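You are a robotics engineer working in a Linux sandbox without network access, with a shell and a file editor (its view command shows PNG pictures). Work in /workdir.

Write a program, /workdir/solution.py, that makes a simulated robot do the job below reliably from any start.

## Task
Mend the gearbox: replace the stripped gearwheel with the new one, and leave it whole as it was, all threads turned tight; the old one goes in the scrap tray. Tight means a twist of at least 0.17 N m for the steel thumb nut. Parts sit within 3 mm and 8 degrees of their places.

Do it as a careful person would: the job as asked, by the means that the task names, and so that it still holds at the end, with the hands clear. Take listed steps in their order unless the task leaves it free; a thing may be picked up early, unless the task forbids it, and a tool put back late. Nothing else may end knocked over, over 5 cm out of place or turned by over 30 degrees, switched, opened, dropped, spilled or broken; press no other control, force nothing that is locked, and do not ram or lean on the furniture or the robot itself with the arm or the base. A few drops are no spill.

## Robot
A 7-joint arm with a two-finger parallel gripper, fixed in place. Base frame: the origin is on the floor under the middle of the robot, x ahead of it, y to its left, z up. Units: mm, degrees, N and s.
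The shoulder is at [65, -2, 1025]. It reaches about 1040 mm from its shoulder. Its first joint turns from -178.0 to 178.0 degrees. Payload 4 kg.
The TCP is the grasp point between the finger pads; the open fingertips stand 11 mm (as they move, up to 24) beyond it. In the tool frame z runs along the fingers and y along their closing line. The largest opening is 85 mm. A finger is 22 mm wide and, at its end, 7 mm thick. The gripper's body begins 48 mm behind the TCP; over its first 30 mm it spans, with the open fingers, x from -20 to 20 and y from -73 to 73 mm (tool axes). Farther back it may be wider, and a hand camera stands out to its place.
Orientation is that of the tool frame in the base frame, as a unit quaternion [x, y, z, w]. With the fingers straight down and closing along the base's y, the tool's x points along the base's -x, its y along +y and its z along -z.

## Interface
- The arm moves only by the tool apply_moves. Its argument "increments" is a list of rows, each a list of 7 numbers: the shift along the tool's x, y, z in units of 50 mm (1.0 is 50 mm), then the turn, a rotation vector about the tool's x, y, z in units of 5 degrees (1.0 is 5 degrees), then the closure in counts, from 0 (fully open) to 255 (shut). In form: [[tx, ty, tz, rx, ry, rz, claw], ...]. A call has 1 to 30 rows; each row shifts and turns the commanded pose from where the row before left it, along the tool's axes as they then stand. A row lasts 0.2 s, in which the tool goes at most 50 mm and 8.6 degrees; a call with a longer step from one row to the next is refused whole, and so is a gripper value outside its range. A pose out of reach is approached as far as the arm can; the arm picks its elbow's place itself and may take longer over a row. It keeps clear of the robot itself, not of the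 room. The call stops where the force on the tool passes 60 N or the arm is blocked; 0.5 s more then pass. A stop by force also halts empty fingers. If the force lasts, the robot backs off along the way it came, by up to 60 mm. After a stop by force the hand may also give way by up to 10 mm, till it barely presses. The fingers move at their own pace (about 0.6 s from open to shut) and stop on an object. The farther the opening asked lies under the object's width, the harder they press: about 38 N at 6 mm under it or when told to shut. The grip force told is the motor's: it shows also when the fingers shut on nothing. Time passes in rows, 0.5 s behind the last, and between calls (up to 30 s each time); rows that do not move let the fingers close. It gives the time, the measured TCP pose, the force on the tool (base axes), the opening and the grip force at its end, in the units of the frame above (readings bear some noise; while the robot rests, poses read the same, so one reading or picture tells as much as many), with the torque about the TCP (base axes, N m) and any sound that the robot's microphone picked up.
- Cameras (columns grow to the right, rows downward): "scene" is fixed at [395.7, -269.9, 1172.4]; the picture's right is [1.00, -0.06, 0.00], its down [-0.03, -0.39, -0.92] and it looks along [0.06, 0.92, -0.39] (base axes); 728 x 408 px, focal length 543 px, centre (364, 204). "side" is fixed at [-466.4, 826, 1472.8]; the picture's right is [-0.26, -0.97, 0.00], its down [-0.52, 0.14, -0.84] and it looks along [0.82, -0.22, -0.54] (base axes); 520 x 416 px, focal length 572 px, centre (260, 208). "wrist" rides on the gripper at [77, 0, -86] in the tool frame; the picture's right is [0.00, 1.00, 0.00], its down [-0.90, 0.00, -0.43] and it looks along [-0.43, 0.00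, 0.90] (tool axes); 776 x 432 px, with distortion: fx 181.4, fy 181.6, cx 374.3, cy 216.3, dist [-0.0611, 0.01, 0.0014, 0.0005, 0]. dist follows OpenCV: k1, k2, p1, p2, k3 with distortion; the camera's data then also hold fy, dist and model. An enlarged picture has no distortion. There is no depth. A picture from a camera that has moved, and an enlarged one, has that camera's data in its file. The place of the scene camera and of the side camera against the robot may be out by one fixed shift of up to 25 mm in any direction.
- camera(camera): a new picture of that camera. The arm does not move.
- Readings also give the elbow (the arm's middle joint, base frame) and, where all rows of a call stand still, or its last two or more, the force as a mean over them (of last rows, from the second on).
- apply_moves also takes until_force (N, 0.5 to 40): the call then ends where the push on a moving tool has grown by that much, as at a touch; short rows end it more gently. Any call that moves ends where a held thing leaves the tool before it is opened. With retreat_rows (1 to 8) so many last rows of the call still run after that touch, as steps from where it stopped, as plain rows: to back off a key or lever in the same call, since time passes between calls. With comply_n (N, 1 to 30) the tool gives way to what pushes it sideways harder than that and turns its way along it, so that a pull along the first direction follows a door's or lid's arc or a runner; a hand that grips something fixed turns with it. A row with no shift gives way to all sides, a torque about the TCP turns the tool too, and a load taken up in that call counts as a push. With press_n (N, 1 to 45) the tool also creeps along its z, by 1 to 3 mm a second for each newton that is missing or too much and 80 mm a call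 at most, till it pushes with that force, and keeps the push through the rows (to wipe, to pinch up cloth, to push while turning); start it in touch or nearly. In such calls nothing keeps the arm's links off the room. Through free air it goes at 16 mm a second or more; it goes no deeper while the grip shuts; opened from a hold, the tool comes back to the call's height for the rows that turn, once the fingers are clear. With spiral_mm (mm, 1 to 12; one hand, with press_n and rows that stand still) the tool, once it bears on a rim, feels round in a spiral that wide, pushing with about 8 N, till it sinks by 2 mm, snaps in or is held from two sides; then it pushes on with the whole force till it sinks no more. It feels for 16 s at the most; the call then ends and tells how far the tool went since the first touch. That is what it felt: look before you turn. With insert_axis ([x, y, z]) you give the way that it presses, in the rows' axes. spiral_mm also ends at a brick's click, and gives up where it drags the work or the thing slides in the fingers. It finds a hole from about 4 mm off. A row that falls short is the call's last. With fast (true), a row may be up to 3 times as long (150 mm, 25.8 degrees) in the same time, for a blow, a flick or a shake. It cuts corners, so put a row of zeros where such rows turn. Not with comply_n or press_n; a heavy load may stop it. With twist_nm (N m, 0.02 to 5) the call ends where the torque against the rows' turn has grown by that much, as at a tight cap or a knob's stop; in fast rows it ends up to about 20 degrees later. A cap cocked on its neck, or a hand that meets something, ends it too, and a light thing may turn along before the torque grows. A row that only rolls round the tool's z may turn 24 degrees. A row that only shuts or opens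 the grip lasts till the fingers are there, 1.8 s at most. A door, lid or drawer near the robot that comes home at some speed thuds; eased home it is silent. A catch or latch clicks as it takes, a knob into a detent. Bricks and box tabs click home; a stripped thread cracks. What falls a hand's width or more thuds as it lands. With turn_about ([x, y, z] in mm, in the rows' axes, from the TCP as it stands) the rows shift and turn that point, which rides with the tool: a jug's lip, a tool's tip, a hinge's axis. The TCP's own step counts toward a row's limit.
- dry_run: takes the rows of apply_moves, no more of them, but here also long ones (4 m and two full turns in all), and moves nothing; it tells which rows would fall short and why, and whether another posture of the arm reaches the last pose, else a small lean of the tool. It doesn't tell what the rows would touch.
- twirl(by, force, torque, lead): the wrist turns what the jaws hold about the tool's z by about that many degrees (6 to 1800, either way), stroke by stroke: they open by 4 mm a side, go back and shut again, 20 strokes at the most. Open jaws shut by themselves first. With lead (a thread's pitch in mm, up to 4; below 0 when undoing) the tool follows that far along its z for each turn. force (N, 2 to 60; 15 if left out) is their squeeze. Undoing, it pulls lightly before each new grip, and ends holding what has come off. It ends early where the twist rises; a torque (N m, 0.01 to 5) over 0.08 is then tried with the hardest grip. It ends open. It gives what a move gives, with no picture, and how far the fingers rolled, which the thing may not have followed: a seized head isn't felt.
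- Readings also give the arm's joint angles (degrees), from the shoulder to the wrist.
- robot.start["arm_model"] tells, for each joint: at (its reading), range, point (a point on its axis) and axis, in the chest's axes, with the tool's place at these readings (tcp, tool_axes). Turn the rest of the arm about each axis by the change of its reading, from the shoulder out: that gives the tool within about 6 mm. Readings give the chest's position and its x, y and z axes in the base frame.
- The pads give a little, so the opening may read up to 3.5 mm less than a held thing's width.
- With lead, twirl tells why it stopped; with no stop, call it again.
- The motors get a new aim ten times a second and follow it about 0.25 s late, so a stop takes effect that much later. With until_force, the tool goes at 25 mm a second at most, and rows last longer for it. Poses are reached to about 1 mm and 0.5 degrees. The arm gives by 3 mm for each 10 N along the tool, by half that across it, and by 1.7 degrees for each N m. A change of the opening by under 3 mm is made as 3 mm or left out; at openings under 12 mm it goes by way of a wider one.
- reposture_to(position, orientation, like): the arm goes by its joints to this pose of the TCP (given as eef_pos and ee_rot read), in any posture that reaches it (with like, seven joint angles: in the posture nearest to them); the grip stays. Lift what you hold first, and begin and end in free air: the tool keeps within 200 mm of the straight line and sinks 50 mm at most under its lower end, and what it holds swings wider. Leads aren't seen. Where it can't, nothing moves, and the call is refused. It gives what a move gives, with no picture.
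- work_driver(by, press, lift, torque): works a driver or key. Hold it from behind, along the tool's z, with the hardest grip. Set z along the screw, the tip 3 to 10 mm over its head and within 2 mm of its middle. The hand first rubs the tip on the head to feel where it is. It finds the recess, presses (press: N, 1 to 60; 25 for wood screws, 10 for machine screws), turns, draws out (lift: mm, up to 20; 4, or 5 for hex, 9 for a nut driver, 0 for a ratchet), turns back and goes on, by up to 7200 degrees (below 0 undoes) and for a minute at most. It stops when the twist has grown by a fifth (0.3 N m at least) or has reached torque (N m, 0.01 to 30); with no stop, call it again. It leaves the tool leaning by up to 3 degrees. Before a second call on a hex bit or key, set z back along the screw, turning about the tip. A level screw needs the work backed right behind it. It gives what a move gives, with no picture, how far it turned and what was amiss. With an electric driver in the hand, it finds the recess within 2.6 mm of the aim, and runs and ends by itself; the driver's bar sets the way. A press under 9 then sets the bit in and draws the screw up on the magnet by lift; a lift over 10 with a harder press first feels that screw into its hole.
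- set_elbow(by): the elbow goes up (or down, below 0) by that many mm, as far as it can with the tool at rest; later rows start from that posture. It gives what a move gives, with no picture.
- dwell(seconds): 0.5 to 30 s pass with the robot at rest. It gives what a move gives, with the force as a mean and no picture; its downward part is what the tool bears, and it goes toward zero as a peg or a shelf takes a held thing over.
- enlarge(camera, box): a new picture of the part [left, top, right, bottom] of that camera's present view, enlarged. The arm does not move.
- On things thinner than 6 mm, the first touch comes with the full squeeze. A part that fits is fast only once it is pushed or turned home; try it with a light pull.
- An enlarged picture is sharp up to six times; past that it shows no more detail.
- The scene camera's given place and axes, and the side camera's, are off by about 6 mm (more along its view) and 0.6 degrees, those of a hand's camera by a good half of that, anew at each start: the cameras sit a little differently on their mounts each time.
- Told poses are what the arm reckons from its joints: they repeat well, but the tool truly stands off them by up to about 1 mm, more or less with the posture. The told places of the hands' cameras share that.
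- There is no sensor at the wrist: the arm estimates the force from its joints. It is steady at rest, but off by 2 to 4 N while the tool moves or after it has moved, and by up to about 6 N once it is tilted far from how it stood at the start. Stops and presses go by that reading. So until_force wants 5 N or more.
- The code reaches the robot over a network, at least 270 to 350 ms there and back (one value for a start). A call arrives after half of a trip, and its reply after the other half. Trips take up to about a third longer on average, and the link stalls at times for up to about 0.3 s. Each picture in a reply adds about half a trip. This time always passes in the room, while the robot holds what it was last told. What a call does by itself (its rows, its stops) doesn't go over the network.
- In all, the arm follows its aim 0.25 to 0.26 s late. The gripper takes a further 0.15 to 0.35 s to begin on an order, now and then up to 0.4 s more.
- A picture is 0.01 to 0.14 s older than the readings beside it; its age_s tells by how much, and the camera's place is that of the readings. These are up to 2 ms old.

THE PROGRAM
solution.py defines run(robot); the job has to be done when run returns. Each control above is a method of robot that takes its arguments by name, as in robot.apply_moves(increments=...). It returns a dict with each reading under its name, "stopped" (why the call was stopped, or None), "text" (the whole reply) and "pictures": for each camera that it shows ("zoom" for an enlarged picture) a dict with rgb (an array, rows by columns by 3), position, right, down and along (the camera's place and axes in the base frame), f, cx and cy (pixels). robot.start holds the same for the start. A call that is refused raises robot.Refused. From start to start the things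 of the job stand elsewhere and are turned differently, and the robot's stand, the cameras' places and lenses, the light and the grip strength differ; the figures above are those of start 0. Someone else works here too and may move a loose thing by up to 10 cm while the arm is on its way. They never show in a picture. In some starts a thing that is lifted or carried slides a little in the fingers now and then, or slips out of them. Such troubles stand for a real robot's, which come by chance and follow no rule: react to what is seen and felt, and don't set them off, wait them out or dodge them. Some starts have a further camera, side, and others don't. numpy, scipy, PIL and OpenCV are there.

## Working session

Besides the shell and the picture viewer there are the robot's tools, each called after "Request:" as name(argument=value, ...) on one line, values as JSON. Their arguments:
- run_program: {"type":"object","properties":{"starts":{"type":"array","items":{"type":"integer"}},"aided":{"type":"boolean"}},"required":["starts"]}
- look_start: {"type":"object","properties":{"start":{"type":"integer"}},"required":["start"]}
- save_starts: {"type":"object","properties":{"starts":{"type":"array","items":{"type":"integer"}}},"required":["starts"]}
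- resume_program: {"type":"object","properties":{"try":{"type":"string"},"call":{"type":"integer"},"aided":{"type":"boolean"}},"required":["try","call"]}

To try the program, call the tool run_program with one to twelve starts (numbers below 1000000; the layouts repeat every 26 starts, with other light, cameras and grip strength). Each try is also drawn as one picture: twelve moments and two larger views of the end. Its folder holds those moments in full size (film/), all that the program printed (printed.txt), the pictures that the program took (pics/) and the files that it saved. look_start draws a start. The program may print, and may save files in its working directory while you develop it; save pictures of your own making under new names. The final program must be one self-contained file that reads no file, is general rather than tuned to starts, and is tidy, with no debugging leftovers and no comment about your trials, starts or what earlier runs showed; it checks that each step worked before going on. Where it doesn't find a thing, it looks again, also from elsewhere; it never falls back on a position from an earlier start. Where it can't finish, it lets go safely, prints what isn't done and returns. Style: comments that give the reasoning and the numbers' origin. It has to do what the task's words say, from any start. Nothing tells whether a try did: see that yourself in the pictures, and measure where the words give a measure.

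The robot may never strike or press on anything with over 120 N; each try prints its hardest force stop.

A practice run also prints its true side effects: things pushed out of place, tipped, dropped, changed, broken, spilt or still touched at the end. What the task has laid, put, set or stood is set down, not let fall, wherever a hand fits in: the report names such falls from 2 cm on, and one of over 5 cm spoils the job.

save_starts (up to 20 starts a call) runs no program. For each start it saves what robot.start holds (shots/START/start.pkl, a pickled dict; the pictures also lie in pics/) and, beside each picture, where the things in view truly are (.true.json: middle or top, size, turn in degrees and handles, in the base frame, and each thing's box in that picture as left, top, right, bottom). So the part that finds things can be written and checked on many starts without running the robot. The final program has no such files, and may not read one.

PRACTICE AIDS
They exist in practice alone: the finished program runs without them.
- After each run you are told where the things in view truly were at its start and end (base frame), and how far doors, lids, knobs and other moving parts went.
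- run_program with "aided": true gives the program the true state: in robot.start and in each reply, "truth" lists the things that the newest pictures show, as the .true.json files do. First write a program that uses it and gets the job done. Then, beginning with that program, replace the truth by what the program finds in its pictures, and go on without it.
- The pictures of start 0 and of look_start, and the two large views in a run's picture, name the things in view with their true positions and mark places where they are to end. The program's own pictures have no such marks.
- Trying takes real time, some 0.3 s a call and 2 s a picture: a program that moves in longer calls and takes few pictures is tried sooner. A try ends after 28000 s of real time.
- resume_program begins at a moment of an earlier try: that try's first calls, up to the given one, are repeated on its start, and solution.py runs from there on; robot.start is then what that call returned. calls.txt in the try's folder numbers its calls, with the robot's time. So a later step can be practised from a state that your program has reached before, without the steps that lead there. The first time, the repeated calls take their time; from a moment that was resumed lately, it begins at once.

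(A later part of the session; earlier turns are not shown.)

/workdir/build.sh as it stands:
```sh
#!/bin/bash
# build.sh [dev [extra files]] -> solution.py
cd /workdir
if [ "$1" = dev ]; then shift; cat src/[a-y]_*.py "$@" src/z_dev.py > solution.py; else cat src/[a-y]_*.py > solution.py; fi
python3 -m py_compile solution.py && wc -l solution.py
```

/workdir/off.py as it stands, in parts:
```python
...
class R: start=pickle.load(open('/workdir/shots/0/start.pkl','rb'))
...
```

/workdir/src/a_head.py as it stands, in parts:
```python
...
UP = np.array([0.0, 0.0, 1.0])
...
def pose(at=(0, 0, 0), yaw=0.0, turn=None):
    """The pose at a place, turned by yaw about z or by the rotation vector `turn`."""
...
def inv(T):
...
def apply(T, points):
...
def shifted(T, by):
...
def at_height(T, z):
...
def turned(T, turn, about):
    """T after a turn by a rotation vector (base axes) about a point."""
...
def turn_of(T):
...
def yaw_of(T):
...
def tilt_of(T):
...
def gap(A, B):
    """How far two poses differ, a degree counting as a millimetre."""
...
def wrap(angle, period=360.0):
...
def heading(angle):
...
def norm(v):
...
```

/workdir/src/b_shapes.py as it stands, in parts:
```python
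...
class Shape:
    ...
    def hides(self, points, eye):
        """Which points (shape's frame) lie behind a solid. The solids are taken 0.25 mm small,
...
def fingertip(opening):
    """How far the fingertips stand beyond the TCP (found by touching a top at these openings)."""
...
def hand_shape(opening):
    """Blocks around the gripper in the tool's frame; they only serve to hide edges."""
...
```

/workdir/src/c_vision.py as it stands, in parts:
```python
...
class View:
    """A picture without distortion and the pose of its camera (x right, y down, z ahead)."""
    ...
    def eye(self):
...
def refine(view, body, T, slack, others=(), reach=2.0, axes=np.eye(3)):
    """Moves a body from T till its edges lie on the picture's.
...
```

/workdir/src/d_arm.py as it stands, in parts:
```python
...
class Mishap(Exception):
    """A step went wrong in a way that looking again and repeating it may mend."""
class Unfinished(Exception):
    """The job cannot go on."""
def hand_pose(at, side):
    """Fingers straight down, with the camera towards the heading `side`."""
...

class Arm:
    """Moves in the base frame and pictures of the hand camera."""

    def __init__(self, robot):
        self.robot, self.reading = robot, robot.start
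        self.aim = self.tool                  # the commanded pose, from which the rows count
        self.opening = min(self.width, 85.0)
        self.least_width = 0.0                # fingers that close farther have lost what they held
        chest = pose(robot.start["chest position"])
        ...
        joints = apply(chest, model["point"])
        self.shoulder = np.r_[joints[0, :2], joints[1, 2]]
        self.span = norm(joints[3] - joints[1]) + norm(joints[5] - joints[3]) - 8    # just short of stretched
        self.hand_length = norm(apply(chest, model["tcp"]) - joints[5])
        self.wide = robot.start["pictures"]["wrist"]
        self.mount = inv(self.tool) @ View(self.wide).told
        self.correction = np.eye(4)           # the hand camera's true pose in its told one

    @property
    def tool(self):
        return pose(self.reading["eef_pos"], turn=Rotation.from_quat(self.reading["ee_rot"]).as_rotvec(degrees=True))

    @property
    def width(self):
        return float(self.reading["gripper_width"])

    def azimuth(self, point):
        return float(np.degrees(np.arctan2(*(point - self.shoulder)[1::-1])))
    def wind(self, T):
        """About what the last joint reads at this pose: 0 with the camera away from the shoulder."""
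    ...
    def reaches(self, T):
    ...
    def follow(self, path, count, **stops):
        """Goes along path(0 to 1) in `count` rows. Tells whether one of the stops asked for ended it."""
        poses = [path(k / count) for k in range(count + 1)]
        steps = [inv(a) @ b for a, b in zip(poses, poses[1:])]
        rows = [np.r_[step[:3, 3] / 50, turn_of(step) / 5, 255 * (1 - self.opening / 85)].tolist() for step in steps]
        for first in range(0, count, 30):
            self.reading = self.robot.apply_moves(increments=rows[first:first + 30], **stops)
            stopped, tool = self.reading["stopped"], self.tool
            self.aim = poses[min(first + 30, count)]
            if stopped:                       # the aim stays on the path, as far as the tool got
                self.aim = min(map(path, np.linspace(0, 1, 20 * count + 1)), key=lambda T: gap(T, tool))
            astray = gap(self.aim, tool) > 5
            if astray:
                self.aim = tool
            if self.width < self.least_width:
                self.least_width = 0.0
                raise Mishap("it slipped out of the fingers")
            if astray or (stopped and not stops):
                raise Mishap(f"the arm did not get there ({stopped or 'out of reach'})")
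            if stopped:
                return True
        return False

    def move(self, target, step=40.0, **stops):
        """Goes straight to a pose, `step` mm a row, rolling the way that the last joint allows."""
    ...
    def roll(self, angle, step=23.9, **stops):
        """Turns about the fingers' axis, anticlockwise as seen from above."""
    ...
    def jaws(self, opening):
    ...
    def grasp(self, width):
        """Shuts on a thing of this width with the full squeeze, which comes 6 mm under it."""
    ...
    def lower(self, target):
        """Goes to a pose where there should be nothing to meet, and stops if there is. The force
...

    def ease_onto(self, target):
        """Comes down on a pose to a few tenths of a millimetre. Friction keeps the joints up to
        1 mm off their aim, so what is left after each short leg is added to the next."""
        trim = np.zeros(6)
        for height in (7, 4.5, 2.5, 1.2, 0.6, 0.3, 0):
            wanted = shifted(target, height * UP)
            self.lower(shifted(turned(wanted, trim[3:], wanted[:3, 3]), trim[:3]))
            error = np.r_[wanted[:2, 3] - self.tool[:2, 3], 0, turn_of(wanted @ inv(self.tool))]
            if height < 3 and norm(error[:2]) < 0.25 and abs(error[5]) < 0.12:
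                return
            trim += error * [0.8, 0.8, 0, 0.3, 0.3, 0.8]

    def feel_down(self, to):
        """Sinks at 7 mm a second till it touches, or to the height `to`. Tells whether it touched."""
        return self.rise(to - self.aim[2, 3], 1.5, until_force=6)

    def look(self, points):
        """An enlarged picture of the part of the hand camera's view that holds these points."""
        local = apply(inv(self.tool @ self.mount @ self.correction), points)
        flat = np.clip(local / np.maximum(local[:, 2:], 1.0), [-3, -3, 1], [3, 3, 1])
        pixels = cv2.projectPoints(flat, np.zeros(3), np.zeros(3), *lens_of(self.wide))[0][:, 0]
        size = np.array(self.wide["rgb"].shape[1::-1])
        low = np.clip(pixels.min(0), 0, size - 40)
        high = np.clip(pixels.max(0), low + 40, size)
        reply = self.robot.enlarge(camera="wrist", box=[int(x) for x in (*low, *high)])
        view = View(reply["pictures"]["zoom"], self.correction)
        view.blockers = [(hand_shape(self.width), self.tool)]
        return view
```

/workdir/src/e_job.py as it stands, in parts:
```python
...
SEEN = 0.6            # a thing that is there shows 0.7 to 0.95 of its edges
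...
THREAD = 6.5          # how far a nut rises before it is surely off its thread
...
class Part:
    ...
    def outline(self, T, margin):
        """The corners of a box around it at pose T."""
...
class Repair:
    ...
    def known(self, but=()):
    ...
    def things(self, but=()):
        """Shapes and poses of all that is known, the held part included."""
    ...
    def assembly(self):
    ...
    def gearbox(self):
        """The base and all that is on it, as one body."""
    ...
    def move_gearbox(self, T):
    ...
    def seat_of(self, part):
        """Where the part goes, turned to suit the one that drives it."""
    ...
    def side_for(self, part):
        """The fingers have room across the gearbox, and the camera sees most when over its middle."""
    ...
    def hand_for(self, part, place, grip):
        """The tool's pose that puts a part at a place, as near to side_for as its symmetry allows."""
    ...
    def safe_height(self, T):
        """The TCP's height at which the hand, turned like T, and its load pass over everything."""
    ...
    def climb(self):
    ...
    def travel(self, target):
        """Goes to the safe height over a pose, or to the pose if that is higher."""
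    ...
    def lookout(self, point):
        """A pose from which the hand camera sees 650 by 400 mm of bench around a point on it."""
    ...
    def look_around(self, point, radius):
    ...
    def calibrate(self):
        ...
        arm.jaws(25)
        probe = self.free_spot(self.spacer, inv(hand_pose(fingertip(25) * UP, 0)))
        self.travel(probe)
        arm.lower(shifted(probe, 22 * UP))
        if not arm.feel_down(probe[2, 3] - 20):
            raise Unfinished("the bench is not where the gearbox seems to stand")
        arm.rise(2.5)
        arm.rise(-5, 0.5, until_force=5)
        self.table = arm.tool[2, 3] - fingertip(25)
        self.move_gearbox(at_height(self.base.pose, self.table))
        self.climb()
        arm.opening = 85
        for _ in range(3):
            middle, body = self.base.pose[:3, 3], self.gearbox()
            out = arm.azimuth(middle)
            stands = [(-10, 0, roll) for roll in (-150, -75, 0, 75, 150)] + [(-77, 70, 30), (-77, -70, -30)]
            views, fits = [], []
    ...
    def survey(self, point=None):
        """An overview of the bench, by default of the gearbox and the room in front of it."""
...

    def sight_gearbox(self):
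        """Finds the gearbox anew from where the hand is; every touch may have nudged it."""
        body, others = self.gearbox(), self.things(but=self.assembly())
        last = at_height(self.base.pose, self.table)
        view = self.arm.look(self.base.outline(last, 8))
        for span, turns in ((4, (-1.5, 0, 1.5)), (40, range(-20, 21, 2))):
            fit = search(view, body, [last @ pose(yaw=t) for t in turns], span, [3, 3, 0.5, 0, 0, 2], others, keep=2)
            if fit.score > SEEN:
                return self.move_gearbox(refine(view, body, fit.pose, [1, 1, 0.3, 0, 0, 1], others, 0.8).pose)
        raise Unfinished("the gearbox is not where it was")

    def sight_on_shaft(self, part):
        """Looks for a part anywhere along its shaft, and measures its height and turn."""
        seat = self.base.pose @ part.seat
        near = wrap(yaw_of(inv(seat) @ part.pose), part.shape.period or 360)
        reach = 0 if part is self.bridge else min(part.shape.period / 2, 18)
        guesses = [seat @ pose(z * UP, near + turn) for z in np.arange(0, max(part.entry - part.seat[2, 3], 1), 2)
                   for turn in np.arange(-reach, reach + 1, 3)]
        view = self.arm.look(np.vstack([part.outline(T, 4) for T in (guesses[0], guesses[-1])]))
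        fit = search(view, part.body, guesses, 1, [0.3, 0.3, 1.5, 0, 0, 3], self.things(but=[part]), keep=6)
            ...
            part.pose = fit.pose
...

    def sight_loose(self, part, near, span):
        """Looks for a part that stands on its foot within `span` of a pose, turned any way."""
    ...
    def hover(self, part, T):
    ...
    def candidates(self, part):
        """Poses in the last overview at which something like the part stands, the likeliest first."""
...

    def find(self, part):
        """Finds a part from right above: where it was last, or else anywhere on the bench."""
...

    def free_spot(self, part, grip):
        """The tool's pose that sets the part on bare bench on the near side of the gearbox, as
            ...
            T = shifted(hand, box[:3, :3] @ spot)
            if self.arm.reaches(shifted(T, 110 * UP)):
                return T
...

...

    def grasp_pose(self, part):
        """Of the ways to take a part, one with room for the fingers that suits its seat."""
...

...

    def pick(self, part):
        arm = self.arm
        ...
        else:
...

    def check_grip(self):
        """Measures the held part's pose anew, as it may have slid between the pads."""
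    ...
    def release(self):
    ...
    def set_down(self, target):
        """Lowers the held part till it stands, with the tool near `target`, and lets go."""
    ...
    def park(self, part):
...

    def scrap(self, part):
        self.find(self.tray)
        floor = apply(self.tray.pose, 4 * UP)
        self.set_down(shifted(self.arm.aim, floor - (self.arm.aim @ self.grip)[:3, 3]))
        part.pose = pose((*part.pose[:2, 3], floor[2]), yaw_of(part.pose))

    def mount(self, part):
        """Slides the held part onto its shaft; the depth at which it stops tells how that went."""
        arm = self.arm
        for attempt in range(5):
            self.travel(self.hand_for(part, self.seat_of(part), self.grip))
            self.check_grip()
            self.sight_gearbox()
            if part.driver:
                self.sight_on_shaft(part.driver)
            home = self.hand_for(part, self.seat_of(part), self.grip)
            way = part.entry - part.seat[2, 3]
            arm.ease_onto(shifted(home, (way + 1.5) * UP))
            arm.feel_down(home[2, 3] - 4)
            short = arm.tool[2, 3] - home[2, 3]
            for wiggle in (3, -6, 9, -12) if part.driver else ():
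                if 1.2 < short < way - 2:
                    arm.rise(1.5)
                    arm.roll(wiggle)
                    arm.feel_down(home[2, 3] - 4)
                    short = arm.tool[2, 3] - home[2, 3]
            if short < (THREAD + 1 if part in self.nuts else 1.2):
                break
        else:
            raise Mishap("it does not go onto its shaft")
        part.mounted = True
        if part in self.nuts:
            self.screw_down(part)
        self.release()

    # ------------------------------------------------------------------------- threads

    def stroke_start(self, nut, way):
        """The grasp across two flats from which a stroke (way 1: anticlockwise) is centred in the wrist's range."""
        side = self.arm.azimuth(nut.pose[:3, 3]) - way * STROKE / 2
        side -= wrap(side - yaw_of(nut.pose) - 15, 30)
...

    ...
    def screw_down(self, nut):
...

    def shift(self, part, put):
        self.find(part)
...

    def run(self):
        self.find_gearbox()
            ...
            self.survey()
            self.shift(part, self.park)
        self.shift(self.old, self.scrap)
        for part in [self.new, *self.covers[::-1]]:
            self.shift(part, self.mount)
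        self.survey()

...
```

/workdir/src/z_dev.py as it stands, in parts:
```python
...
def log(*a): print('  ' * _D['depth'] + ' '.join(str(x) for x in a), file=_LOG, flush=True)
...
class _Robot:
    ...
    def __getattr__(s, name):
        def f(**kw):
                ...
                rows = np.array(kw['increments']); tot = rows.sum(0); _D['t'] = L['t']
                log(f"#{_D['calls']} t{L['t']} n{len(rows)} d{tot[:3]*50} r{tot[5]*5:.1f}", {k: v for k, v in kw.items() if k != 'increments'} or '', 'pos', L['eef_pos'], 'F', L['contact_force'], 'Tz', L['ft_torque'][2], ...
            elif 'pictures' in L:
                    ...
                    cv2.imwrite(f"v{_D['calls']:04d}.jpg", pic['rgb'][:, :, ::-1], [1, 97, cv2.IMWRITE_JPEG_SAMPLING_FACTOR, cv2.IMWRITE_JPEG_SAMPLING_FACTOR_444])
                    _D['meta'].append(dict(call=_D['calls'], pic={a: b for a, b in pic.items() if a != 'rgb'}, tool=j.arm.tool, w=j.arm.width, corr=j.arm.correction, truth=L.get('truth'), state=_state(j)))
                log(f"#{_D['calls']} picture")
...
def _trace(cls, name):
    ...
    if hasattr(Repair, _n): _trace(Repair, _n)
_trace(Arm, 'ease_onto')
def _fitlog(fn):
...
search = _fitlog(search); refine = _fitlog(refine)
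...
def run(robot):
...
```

```bash
cd /workdir
python3 - <<'E'
p='/workdir/src/d_arm.py'; s=open(p).read()
a=s.index('class Arm:'); b=s.index('    @property\n    def width')
s=s[:a]+'''CAMERA_MOUNT = pose((76.8, 0, -86.1), turn=(0, -25.5, 0)) @ pose(yaw=90)    # as told, in the tool's frame


class Arm:
    """Moves in the base frame and pictures of the hand camera.

    The tool's readings scatter by a third of a millimetre and stand about 1 mm off the camera's
    told places, which are steadier. So all poses here are reckoned from the camera's."""

    def __init__(self, robot):
        self.robot, self.reading = robot, robot.start
        self.wide = robot.start["pictures"]["wrist"]
        self.correction = np.eye(4)           # the hand camera's true pose in its told one
        self.offsets = []
        self.reckon_from(View(self.wide))
        self.aim = self.tool                  # the commanded pose, from which the rows count
        self.opening = min(self.width, 85.0)
        self.least_width = 0.0                # fingers that close farther have lost what they held
        chest = pose(robot.start["chest position"])
        chest[:3, :3] = np.transpose(robot.start["chest axes"])
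        model = robot.start["arm_model"]
        joints = apply(chest, model["point"])
        self.shoulder = np.r_[joints[0, :2], joints[1, 2]]
        self.span = norm(joints[3] - joints[1]) + norm(joints[5] - joints[3]) - 10    # just short of stretched
        self.hand_length = norm(apply(chest, model["tcp"]) - joints[5])

    def reckon_from(self, view):
        self.tool = view.told @ inv(CAMERA_MOUNT)
        self.offsets.append(self.tool[:3, 3] - self.reading["eef_pos"])

'''+s[b:]
a=s.index('            stopped, tool = self.reading'); b=s.index('            if self.width < self.least_width')
s=s[:a]+'''            self.tool = pose(self.reading["eef_pos"] + np.mean(self.offsets, 0),
                             turn=Rotation.from_quat(self.reading["ee_rot"]).as_rotvec(degrees=True))
            stopped, aim = self.reading["stopped"], poses[min(first + 30, count)]
            if stopped:                       # the aim stays on the path, as far as the tool got
                aim = min(map(path, np.linspace(0, 1, 100 * count + 1)), key=lambda T: gap(T, self.tool))
            # The commanded pose is not told. Leaning it towards each reading keeps errors from adding up.
            astray, error = gap(aim, self.tool) > 5, inv(aim) @ self.tool
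            self.aim = self.tool if astray else aim @ pose(0.3 * error[:3, 3], turn=0.3 * turn_of(error))
'''+s[b:]
a=s.index('    def ease_onto'); b=s.index('    def feel_down')
s=s[:a]+s[b:]
s=s.replace('''    def look(self, points):''','''    def rub(self, radius, turn):
        """From a touch, pushes with about 4 N while it circles and rocks about the upright, and ends
        where it began. The radius stays small, because the loose gearbox is dragged along once the
        part has dropped in."""
        start = shifted(self.aim, -1.2 * UP)
        self.move(start)

        def path(s):
            swell = np.sin(np.pi * s)
            return shifted(turned(start, turn * np.sin(2 * np.pi * s) * UP, start[:3, 3]),
                           radius * swell * heading(1080 * s))

        self.follow(path, 24)

    def look(self, points):''')
s=s.replace("self.tool @ self.mount @ self.correction","self.tool @ CAMERA_MOUNT @ self.correction")
s=s.replace('''        view.blockers = [(hand''','''        self.reckon_from(view)
        view.blockers = [(hand''')
open(p,'w').write(s)

p='/workdir/src/e_job.py'; s=open(p).read()
def rep(a,b,new):
    global s
    i=s.index(a); j=s.index(b,i) if b else len(s); s=s[:i]+new+s[j:]
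s=s.replace('''        self.table = arm.tool[2, 3] - fingertip(25)''','''        self.look_around(probe[:3, 3], 20)        # a picture tells the tool's height best
        self.table = arm.tool[2, 3] - fingertip(25)''')
rep('    def sight_gearbox','    def sight_on_shaft','''    def sight_gearbox(self):
        """Finds the gearbox anew from where the hand is, as every touch may have nudged it. Tells
        how far it has moved."""
        body, others = self.gearbox(), self.things(but=self.assembly())
        last = at_height(self.base.pose, self.table)
        for span, turns in ((4, (-1.5, 0, 1.5)), (30, range(-16, 17, 2)), (110, range(-45, 46, 3))):
            view = self.arm.look(self.base.outline(last, span + 4))
            fit = search(view, body, [last @ pose(yaw=t) for t in turns], span, [3, 3, 0.5, 0, 0, 2], others, keep=3)
            fit = refine(view, body, fit.pose, [1, 1, 0.3, 0, 0, 1], others, 0.8)
            if fit.score > SEEN and fit.count > 200:
                self.move_gearbox(fit.pose)
                return gap(last, fit.pose)
        raise Mishap("the gearbox is not where it was")

''')
rep('    def find(self, part)','    def free_spot','''    def find_nearby(self, part):
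        """Looks for a part from right above its last known place."""
        self.hover(part, part.pose)
        if norm((self.base.pose @ part.seat - part.pose)[:2, 3]) > 6:
            return self.sight_loose(part, part.pose, 12)
        part.mounted = False
        inner = inv(self.base.pose) @ part.pose
        moved = self.sight_gearbox()
        part.pose = self.base.pose @ inner
        if moved > 8:
            return self.find_nearby(part)
        part.mounted = self.sight_on_shaft(part)
        return part.mounted

    def find(self, part):
        """Finds a part where it was last, or else anywhere on the bench, and ends above it."""
        if part.pose is not None and self.find_nearby(part):
            return
        middle = self.base.pose[:3, 3] - 40 * heading(yaw_of(self.lookout(self.base.pose[:3, 3])))
        for along in (0, 220, -220):
            self.survey(middle + along * self.base.pose[:3, 0])
            for guess in self.candidates(part):
                self.hover(part, guess)
                if self.sight_loose(part, guess, 12):
                    return
        raise Unfinished(f"the {part.name} was not found")

''')
rep('    def grasp_pose','    def pick','''    def in_the_way(self, part, T):
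        """How many points of other things the opened hand would meet on its way down to a pose."""
        around = np.vstack([apply(inv(T) @ other.pose, other.hull) for other in self.known(but=[part])])
        return hand_shape(part.width + 12).hides(around, apply(inv(T), T[:3, 3] - 1e5 * UP)).sum()

    def serves(self, T):
        """Whether the arm reaches a pose and can lift a part clear from there."""
        return self.arm.reaches(at_height(T, self.safe_height(T) + 15))

    def grasp_pose(self, part):
        """Of the ways to take a part, one with room for the fingers that suits its seat."""
        arm, seat, options = self.arm, self.base.pose @ part.seat, []
        tips = apply(part.pose, part.tips * UP)
        for side in part.sides:
            upright = hand_pose(tips + fingertip(part.width) * UP, yaw_of(part.pose) + side)
            outward = upright[:3, 1] * np.sign(np.cos(np.radians(arm.wind(upright))))
            for lean in range(0, 31, 3):          # leaning about the closing line keeps the pads upright
                T = shifted(turned(upright, lean * outward, tips), 11 * np.sin(np.radians(lean)) * UP)
                if self.serves(T) and abs(arm.wind(T)) < 165:
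                    askew = wrap(yaw_of(self.hand_for(part, seat, inv(T) @ part.pose)) - self.side_for(part))
                    options.append((20 * self.in_the_way(part, T) + 10 * lean + abs(askew)
                                    + 0.05 * abs(arm.wind(T) - arm.wind(arm.aim)), T))
                    break
        if not options:
            raise Unfinished(f"the {part.name} is out of reach")
        return min(options, key=lambda option: option[0])[1]

    def reach_for(self, part, T):
        self.climb()
        self.arm.opening = part.width + 12
        self.travel(T)
        self.arm.lower(T)

''')
rep('    def scrap','    # ------------------------------------------------------------------------- threads','''    def scrap(self, part):
        """Sets the part into the tray, 10 mm short of its middle; to reach a far tray the hand leans."""
        self.find(self.tray)
        out = self.arm.azimuth(self.tray.pose[:3, 3])
        floor = apply(self.tray.pose, 4 * UP) - 10 * heading(out)
        level = shifted(self.arm.aim, floor - (self.arm.aim @ self.grip)[:3, 3])
        for lean in range(0, 31, 2):
            T = turned(level, lean * heading(out - 90), floor)
            T = shifted(T, (floor[2] - apply(T @ self.grip, part.hull)[:, 2].min()) * UP)
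            if self.serves(T):
                self.set_down(T)
                part.pose = pose(floor, yaw_of(part.pose))
                return
        raise Unfinished("the scrap tray is out of reach")

    def mount(self, part):
        """Slides the held part onto its shaft; the depth at which it stops tells how that went."""
        arm = self.arm
        enough = THREAD + 1.2 if part in self.nuts else 2.5      # whatever can catch a part stops it higher
        for _ in range(4):
            self.travel(self.hand_for(part, self.seat_of(part), self.grip))
            self.check_grip()
            if self.sight_gearbox() > 8:
                continue
            if part.driver:
                self.sight_on_shaft(part.driver)
            home = self.hand_for(part, self.seat_of(part), self.grip)
            if self.in_the_way(part, home) or tilt_of(home) < 165 or not self.serves(home):
                raise Mishap("this grip does not suit its seat")
            arm.lower(shifted(home, (part.entry - part.seat[2, 3] + 3) * UP))
            arm.feel_down(home[2, 3] - 4)
            for radius in (1.2, 1.6, 2.0):
                if arm.tool[2, 3] - home[2, 3] > enough:
                    arm.rub(radius, 3 * radius if part.driver else 0.2)
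                    arm.feel_down(home[2, 3] - 4)
            if arm.tool[2, 3] - home[2, 3] < enough:
                if part in self.nuts:
                    self.screw_down(part)
                return self.release()
        raise Mishap("it does not go onto its shaft")

''')
rep('    def shift(self','    def run(self)','''    def recover(self):
        """Leaves the hand empty and clear after a mishap. A part still held is set down first."""
        arm, part = self.arm, self.held
        if part and arm.least_width:
            try:
                return self.park(part)
            except Mishap:
                if arm.least_width:
                    arm.feel_down(self.table)
        if part:
            self.release()
            part.pose = pose((*part.pose[:2, 3], self.table), yaw_of(part.pose))
        else:
            arm.jaws(max(arm.opening, arm.width + 12))

    def shift(self, part, put, arrived):
        """Takes a part and puts it somewhere, till a look shows that it has arrived."""
        done = False
        for _ in range(8):
            try:
                self.find(part)
                if done and arrived(part):
                    return
                done = False
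                self.pick(part)
                put(part)
                done = True
            except Mishap as mishap:
                print(f"{part.name}: {mishap}; trying again")
                self.recover()
        raise Unfinished(f"the {part.name} could not be put in its place")

    def on_bench(self, part):
        return not part.mounted

    def in_tray(self, part):
        self.find(self.tray)
        return (np.abs(apply(inv(self.tray.pose) @ part.pose, part.hull)[:, :2]) < [63, 53]).all()

    def seated(self, part):
        return part.mounted and abs(part.pose[2, 3] - self.seat_of(part)[2, 3]) < 1.5

''')
s=s.replace("self.shift(part, self.park)","self.shift(part, self.park, self.on_bench)").replace("self.shift(self.old, self.scrap)","self.shift(self.old, self.scrap, self.in_tray)").replace("self.shift(part, self.mount)","self.shift(part, self.mount, self.seated)")
s=s.replace("if self.arm.reaches(shifted(T, 110 * UP)):","if self.serves(T):")
open(p,'w').write(s)
p='/workdir/src/z_dev.py'; s=open(p).read()
s=s.replace("_trace(Arm, 'ease_onto')","_trace(Arm, 'rub')")
s=s.replace("""'pos', L['eef_pos'], 'F'""","""'pos', L['eef_pos'], 'F'""")
s=s.replace("tool=j.arm.tool,","tool=View(pic).told @ inv(CAMERA_MOUNT),")
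open(p,'w').write(s)
E
cat > x_probe.py <<'E'

# experiment: torque against angle on a tightened nut
_job_run = Repair.run
def _probe(self):
    _job_run(self)
    arm, nut = self.arm, self.nuts[1]
    self.find(nut)
    side = arm.azimuth(nut.pose[:3, 3]) + 90; side -= wrap(side - yaw_of(nut.pose) - 15, 30)
    self.reach_for(nut, hand_pose(apply(nut.pose, 27 * UP), side)); arm.grasp(nut.width)
    y0 = yaw_of(arm.tool)
    for name, d, n in (('undo', 1.0, 16), ('undo', 4.0, 6), ('do', -4.0, 6), ('do', -1.0, 28)):
        o = []
        for _ in range(n):
            arm.roll(d); o.append(f"{wrap(yaw_of(arm.tool) - y0):.1f}:{arm.reading['ft_torque'][2]}")
        b = yaw_of(self.base.pose); self.sight_gearbox()
        log('PROBE', name, ' '.join(o), 'box turned', round(yaw_of(self.base.pose) - b, 1))
    arm.jaws(35); self.climb()
Repair.run = _probe
E
./build.sh dev x_probe.py && python3 t5.py 2>&1 | tail -3 | cut -c1-200; cat > sim_smoke.py <<'E'
# crude stand-in robot: catches Python errors in the Arm class without robot time
exec(open('/workdir/off.py').read())
class Fake:
    start=R.start
    def __init__(s): s.T=Arm(R).tool
    def apply_moves(s,increments,**k):
        for r in increments: s.T=s.T@pose(np.array(r[:3])*50,turn=np.array(r[3:6])*5); assert norm(np.array(r[3:5]))*5<8.6
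        return dict(eef_pos=list(s.T[:3,3]),ee_rot=list(Rotation.from_matrix(s.T[:3,:3]).as_quat()),stopped='x' if k else None,gripper_width=85*(1-r[6]/255))
a=Arm(Fake()); a.move(hand_pose((400,400,900),0)); a.rub(1.2,3); t=time.time(); a.feel_down(860); print(time.time()-t); a.roll(100); a.jaws(20); print(a.aim)
E
python3 sim_smoke.py
```

```text
1362 solution.py
    [(array([529.29, 223.98]), 99)] [528.0, 226.0, 750.0] -155.0 4.3
    [('crank ', array([ -42., -108.]), -45), ('thumb ', array([-160.,    0.]), -150), ('thumb ', array([152., -12.]), -180), ('bridge', array([ -86., -160.]), 135), ('spacer', array([  4., -94.]), -16
    new [529.29 223.98 774.65] 99 0.0
0.13370060920715332
[[ -0.17   0.98   0.   400.42]
 [  0.98   0.17  -0.   400.13]
 [ -0.    -0.    -1.   860.1 ]
 [  0.     0.     0.     1.  ]]
```

```bash
cd /workdir && ls && cat build.sh && wc -l src/* solution.py
```

```text
__pycache__
build.sh
corr.pkl
dev.py
devlib.py
dims.py
exp.py
exph.py
last.sh
lg.sh
mont.py
off.py
pics
rect.py
runs
shots
show_true.py
sim_smoke.py
solution.py
src
start0
t1.py
t2.py
t3.py
t4.py
t5.py
x_probe.py
#!/bin/bash
# build.sh [dev [extra files]] -> solution.py
cd /workdir
if [ "$1" = dev ]; then shift; cat src/[a-y]_*.py "$@" src/z_dev.py > solution.py; else cat src/[a-y]_*.py > solution.py; fi
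python3 -m py_compile solution.py && wc -l solution.py
    91 src/a_head.py
   213 src/b_shapes.py
   247 src/c_vision.py
   161 src/d_arm.py
   553 src/e_job.py
    79 src/z_dev.py
  1362 solution.py
  2706 total
```

```bash
cd /workdir && cat src/a_head.py src/b_shapes.py
```

```text
"""Mend the winder gearbox: swap the stripped gearwheel for the new one.

The leaflet's steps 9 to 4 are undone (crank wheel, two thumb nuts, bridge, spacer,
output gear, gearwheel), the stripped wheel is laid in the scrap tray, and the steps are
done again with the new wheel.

Everything is found by fitting edge models of the parts to pictures of the hand camera.
The gearbox stands loose on the table and any part may be moved or may slip, so a thing is
looked for right before it is touched, and each step is checked before the next begins.

Units: mm, degrees, N, N m. A pose is a 4 x 4 matrix, in the base frame unless said otherwise.
"""
from collections import namedtuple

import cv2
import numpy as np
from scipy.optimize import least_squares
from scipy.spatial.transform import Rotation

UP = np.array([0.0, 0.0, 1.0])


# ----------------------------------------------------------------------------- poses

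def pose(at=(0, 0, 0), yaw=0.0, turn=None):
    """The pose at a place, turned by yaw about z or by the rotation vector `turn`."""
    T = np.eye(4)
    T[:3, :3] = Rotation.from_rotvec(UP * yaw if turn is None else turn, degrees=True).as_matrix()
    T[:3, 3] = at
    return T


def inv(T):
    return np.linalg.inv(T)


def apply(T, points):
    return np.asarray(points, float) @ T[:3, :3].T + T[:3, 3]


def shifted(T, by):
    return pose(by) @ T


def placed(T, at):
    """The same orientation at another place."""
    return shifted(T, np.asarray(at, float) - T[:3, 3])


def at_height(T, z):
    return shifted(T, UP * (z - T[2, 3]))


def turned(T, turn, about):
    """T after a turn by a rotation vector (base axes) about a point."""
    return pose(about, turn=turn) @ pose(-np.asarray(about, float)) @ T


def turn_of(T):
    return Rotation.from_matrix(T[:3, :3]).as_rotvec(degrees=True)


def yaw_of(T):
    return float(np.degrees(np.arctan2(T[1, 0], T[0, 0])))


def tilt_of(T):
    return float(np.degrees(np.arccos(np.clip(T[2, 2], -1, 1))))


def gap(A, B):
    """How far two poses differ, a degree counting as a millimetre."""
    return float(np.hypot(norm(A[:3, 3] - B[:3, 3]), norm(turn_of(inv(A) @ B))))


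def wrap(angle, period=360.0):
    return (angle + period / 2) % period - period / 2


def heading(angle):
    return np.array([np.cos(np.radians(angle)), np.sin(np.radians(angle)), 0.0])


def norm(v):
    return np.linalg.norm(v, axis=-1)


def unit(v):
    return v / np.maximum(norm(v), 1e-9)[..., None]


# ----------------------------------------------------------------------------- shapes

def ring(radius, corners=48, at=(0, 0), phase=0.0):
    angle = np.radians(phase + np.arange(corners) * 360 / corners)
    return np.c_[np.cos(angle), np.sin(angle)] * radius + at


def oblong(x0, x1, y0, y1):
    return np.array([[x0, y0], [x1, y0], [x1, y1], [x0, y1]], float)


class Shape:
    """A rigid thing as edges to match in pictures and upright solids that hide edges.

    The origin is the middle of its foot. `period` is the turn about z that leaves it looking
    the same (0 for a round thing)."""

    def __init__(self, period=360.0):
        self.period = period
        self.lines = []      # (points, tangents, facing: seen only from above 1, from below -1, or 0)
        self.solids = []     # (convex outline, bottom, top)
        self.drums = []      # (middle, radius, bottom, top): their flanks depend on the view

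    def outline(self, corners, z, spacing=1.0, closed=True, facing=0):
        corners = np.vstack([corners, corners[:1]]) if closed else np.asarray(corners)
        sides = np.diff(corners, axis=0)
        ends = np.r_[0, np.cumsum(norm(sides))]
        count = max(int(ends[-1] / spacing), 2)
        along = (np.arange(count) + 0.5) * ends[-1] / count
        i = np.searchsorted(ends, along) - 1
        points = corners[i] + unit(sides[i]) * (along - ends[i])[:, None]
        self.lines.append((np.c_[points, np.full(count, z)], np.c_[unit(sides[i]), np.zeros(count)], facing))

    def prism(self, corners, bottom, top, spacing=1.0):
        self.solids.append((corners, bottom, top))
        self.outline(corners, top, spacing)
        self.outline(corners, bottom, 2 * spacing)
        self.lines += [upright_line(corner, bottom, top) for corner in corners]

    def drum(self, radius, bottom, top, at=(0, 0), chamfer=0.0):
        self.solids.append((ring(radius, 16, at), bottom, top - chamfer))
        self.drums.append((np.array(at, float), radius, bottom, top - chamfer))
        self.outline(ring(radius - chamfer, at=at), top, min(1.0, radius / 8))
        self.outline(ring(radius, at=at), bottom, 2.0)
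        if chamfer:
            self.outline(ring(radius, at=at), top - chamfer)

    def wheel(self, teeth, bottom, top, phase, missing=()):
        """Spur teeth of module 2.5. Above and below, each ends in a roof 1.5 mm high, of which
        the ridge and the eaves show."""
        root, pitch = 1.25 * teeth - 3.125, 360 / teeth
        self.solids.append((ring(root, 24), bottom, top))
        self.solids.append((ring(root + 2.5, 24), bottom + 2, top - 2))
        gap = root * np.array([heading(a)[:2] for a in np.linspace(115 / root, pitch - 115 / root, 3)])
        radii = root + np.array([0.3, 3.1, 5.1])
        ridge = np.c_[radii, [0.85, 0.75, 0.35]]
        eaves = np.c_[radii, [1.85 if teeth > 12 else 1.45, 1.45, 0.6]]
        for k in range(teeth):
            axes = pose(yaw=phase + k * pitch)[:2, :2].T
            for z, facing in ((bottom, -1), (top, 1)):
                self.outline(gap @ axes, z, closed=False, facing=facing)
                for side in (() if k in missing else (1, -1)):
                    self.outline(ridge * [1, side] @ axes, z, 1.5, False, facing)
                    self.outline(eaves * [1, side] @ axes, z - 1.5 * facing, 1.5, False, facing)

    def edges(self, eye):
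        """Points and tangents of all edges, for a camera at `eye` in the shape's frame."""
        lines = [line for line in self.lines if line[2] * eye[2] >= 0]
        for middle, radius, bottom, top in self.drums:
            way = eye[:2] - middle
            if norm(way) > 2 * radius + 0.1 * abs(eye[2]):
                aim = np.degrees(np.arctan2(way[1], way[0]))
                half = np.degrees(np.arccos(radius / norm(way)))
                lines += [upright_line(middle + radius * heading(aim + s * half)[:2], bottom, top)
                          for s in (1, -1)]
        return np.vstack([line[0] for line in lines]), np.vstack([line[1] for line in lines])

    def hides(self, points, eye):
        """Which points (shape's frame) lie behind a solid. The solids are taken 0.25 mm small,
        so that they do not hide their own rims."""
        hidden = np.zeros(len(points), bool)
        for corners, bottom, top in self.solids:
            side = unit(np.roll(corners, -1, 0) - corners)
            normals = np.vstack([np.c_[side[:, 1], -side[:, 0], np.zeros(len(side))], UP, -UP])
            offsets = np.r_[(normals[:-2, :2] * corners).sum(1), top, -bottom] - 0.25
            a, b = points @ normals.T - offsets, eye @ normals.T - offsets
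            cross = a / np.where(np.abs(a - b) < 1e-9, 1e-9, a - b)
            enter = np.where((a > 0) & (b <= 0), cross, 0).max(1)
            leave = np.where((a <= 0) & (b > 0), cross, 1).min(1)
            hidden |= (enter < leave) & ~((a > 0) & (b > 0)).any(1)
        return hidden

    def hull(self):
        """Points that span the thing."""
        return np.vstack([line[0] for line in self.lines])


def upright_line(xy, bottom, top):
    z = np.arange(bottom + 1.0, top - 0.5, 1.5)
    return np.c_[np.tile(xy, (len(z), 1)), z], np.tile(UP, (len(z), 1)), 0


# The sizes below are the parts' own, measured in enlarged pictures. The gearbox's frame has x
# from the crank to the output gear. The shafts stand (24 + 10) * 2.5 / 2 mm apart.
SHAFTS, STUDS = 42.5, 95.0


def base_shape():
    s = Shape()
    s.solids.append((oblong(-110, 110, -45, 45), 0, 8.8))
    s.outline(oblong(-109.8, 109.8, -44.8, 44.8), 8.8, 2.0)
    s.outline(ring(5, at=(-SHAFTS, -30)), 10.3, 0.6)                  # the red dot
    for x in (-STUDS, STUDS):
        s.prism(ring(7.0, 6, (x, 0), 30), 10, 44)
        s.drum(3, 44, 58, (x, 0), chamfer=1.0)
    for x, top in ((0, 51), (SHAFTS, 47)):
        s.drum(4, 12, top, (x, 0), chamfer=1.2)
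    s.drum(8, 12, 22, (SHAFTS, 0))                                    # the spacer that stays
    return s


def pinion_shape():
    s = Shape(180)
    s.wheel(10, 0, 9, 0)
    s.drum(8, 9, 40)
    s.prism(ring(5.8, 6, phase=30), 40, 50.5, 0.7)
    s.outline(ring(4.4, 6, phase=30), 52, 0.5)
    return s


def gearwheel_shape(missing=()):
    s = Shape(360 if missing else 180)
    s.wheel(24, 0, 9, 7.5, missing)
    s.wheel(10, 9, 20, 0)
    s.drum(7.2, 20, 21)
    for z in (0, 21):
        s.outline(ring(4.3), z, 0.5)
    return s


def output_shape():
    s = Shape(15)
    s.wheel(24, 0, 9, 7.5)
    s.drum(8, 9, 32)
    for z in (0, 32):
        s.outline(ring(4.3), z, 0.5)
    return s


def spacer_shape():
    s = Shape(0)
    s.drum(8, 0, 10)
    for z in (0, 10):
        s.outline(ring(5.3), z)                                       # where the bore's chamfer begins
    return s


def bridge_shape():
    s = Shape(180)
    s.prism(oblong(-108, 108, -19, 19), 0, 5, 2.0)
    for y in (-19, 15.5):
        s.prism(oblong(-30, 30, y, y + 3.5), 5, 11.6, 2.0)
    for x, radius in ((-STUDS, 3.8), (-SHAFTS, 8.8), (0, 4.8), (SHAFTS, 8.8), (STUDS, 3.8)):
        for z in (0, 5):
            s.outline(ring(radius, at=(x, 0)), z)
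    return s


def nut_shape():
    s = Shape(30)
    s.drum(7, 0, 4)
    s.prism(ring(12, 12), 4, 14, 0.7)
    for z in (0, 14):
        s.outline(ring(3.2, 12), z, 0.7)
    return s


def crank_shape():
    s = Shape()
    s.prism(ring(11, 6, phase=30), 0, 14)
    s.drum(23, 14, 23, chamfer=1.0)
    s.drum(5, 23, 41, (0, -15), chamfer=1.2)
    return s


def tray_shape():
    s = Shape(180)
    s.solids += [(oblong(*wall), 0, 28) for wall in
                 ((-65, 65, -55, -52), (-65, 65, 52, 55), (-65, -62, -55, 55), (62, 65, -55, 55))]
    for inset in (0.3, 2.7):
        x, y = 65 - inset, 55 - inset
        for side in ([[-55, -y], [55, -y]], [[-55, y], [55, y]], [[-x, -45], [-x, 45]], [[x, -45], [x, 45]]):
            s.outline(np.array(side), 28, 3.0, closed=False)
    return s


def fingertip(opening):
    """How far the fingertips stand beyond the TCP (found by touching a top at these openings)."""
    return float(np.interp(opening, [0, 25, 45, 65, 85], [24.0, 24.0, 22.0, 18.0, 11.0]))


def hand_shape(opening):
    """Blocks around the gripper in the tool's frame; they only serve to hide edges."""
    s, half, tip = Shape(), opening / 2, fingertip(opening)
    for x, y0, y1, z0, z1 in ((12, half - 0.6, half + 9, tip - 40, tip + 1),
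                              (12, half + 5, half + 19, tip - 40, tip - 3),
                              (16, half + 5, half + 34, tip - 60, tip - 28),
                              (21, min(half, 22) - 5, half + 36, -90, tip - 43)):
        s.solids += [(oblong(-x, x, y0, y1), z0, z1), (oblong(-x, x, -y1, -y0), z0, z1)]
    s.solids.append((oblong(-38, 23, -73, 73), -140, -50))
    return s
```

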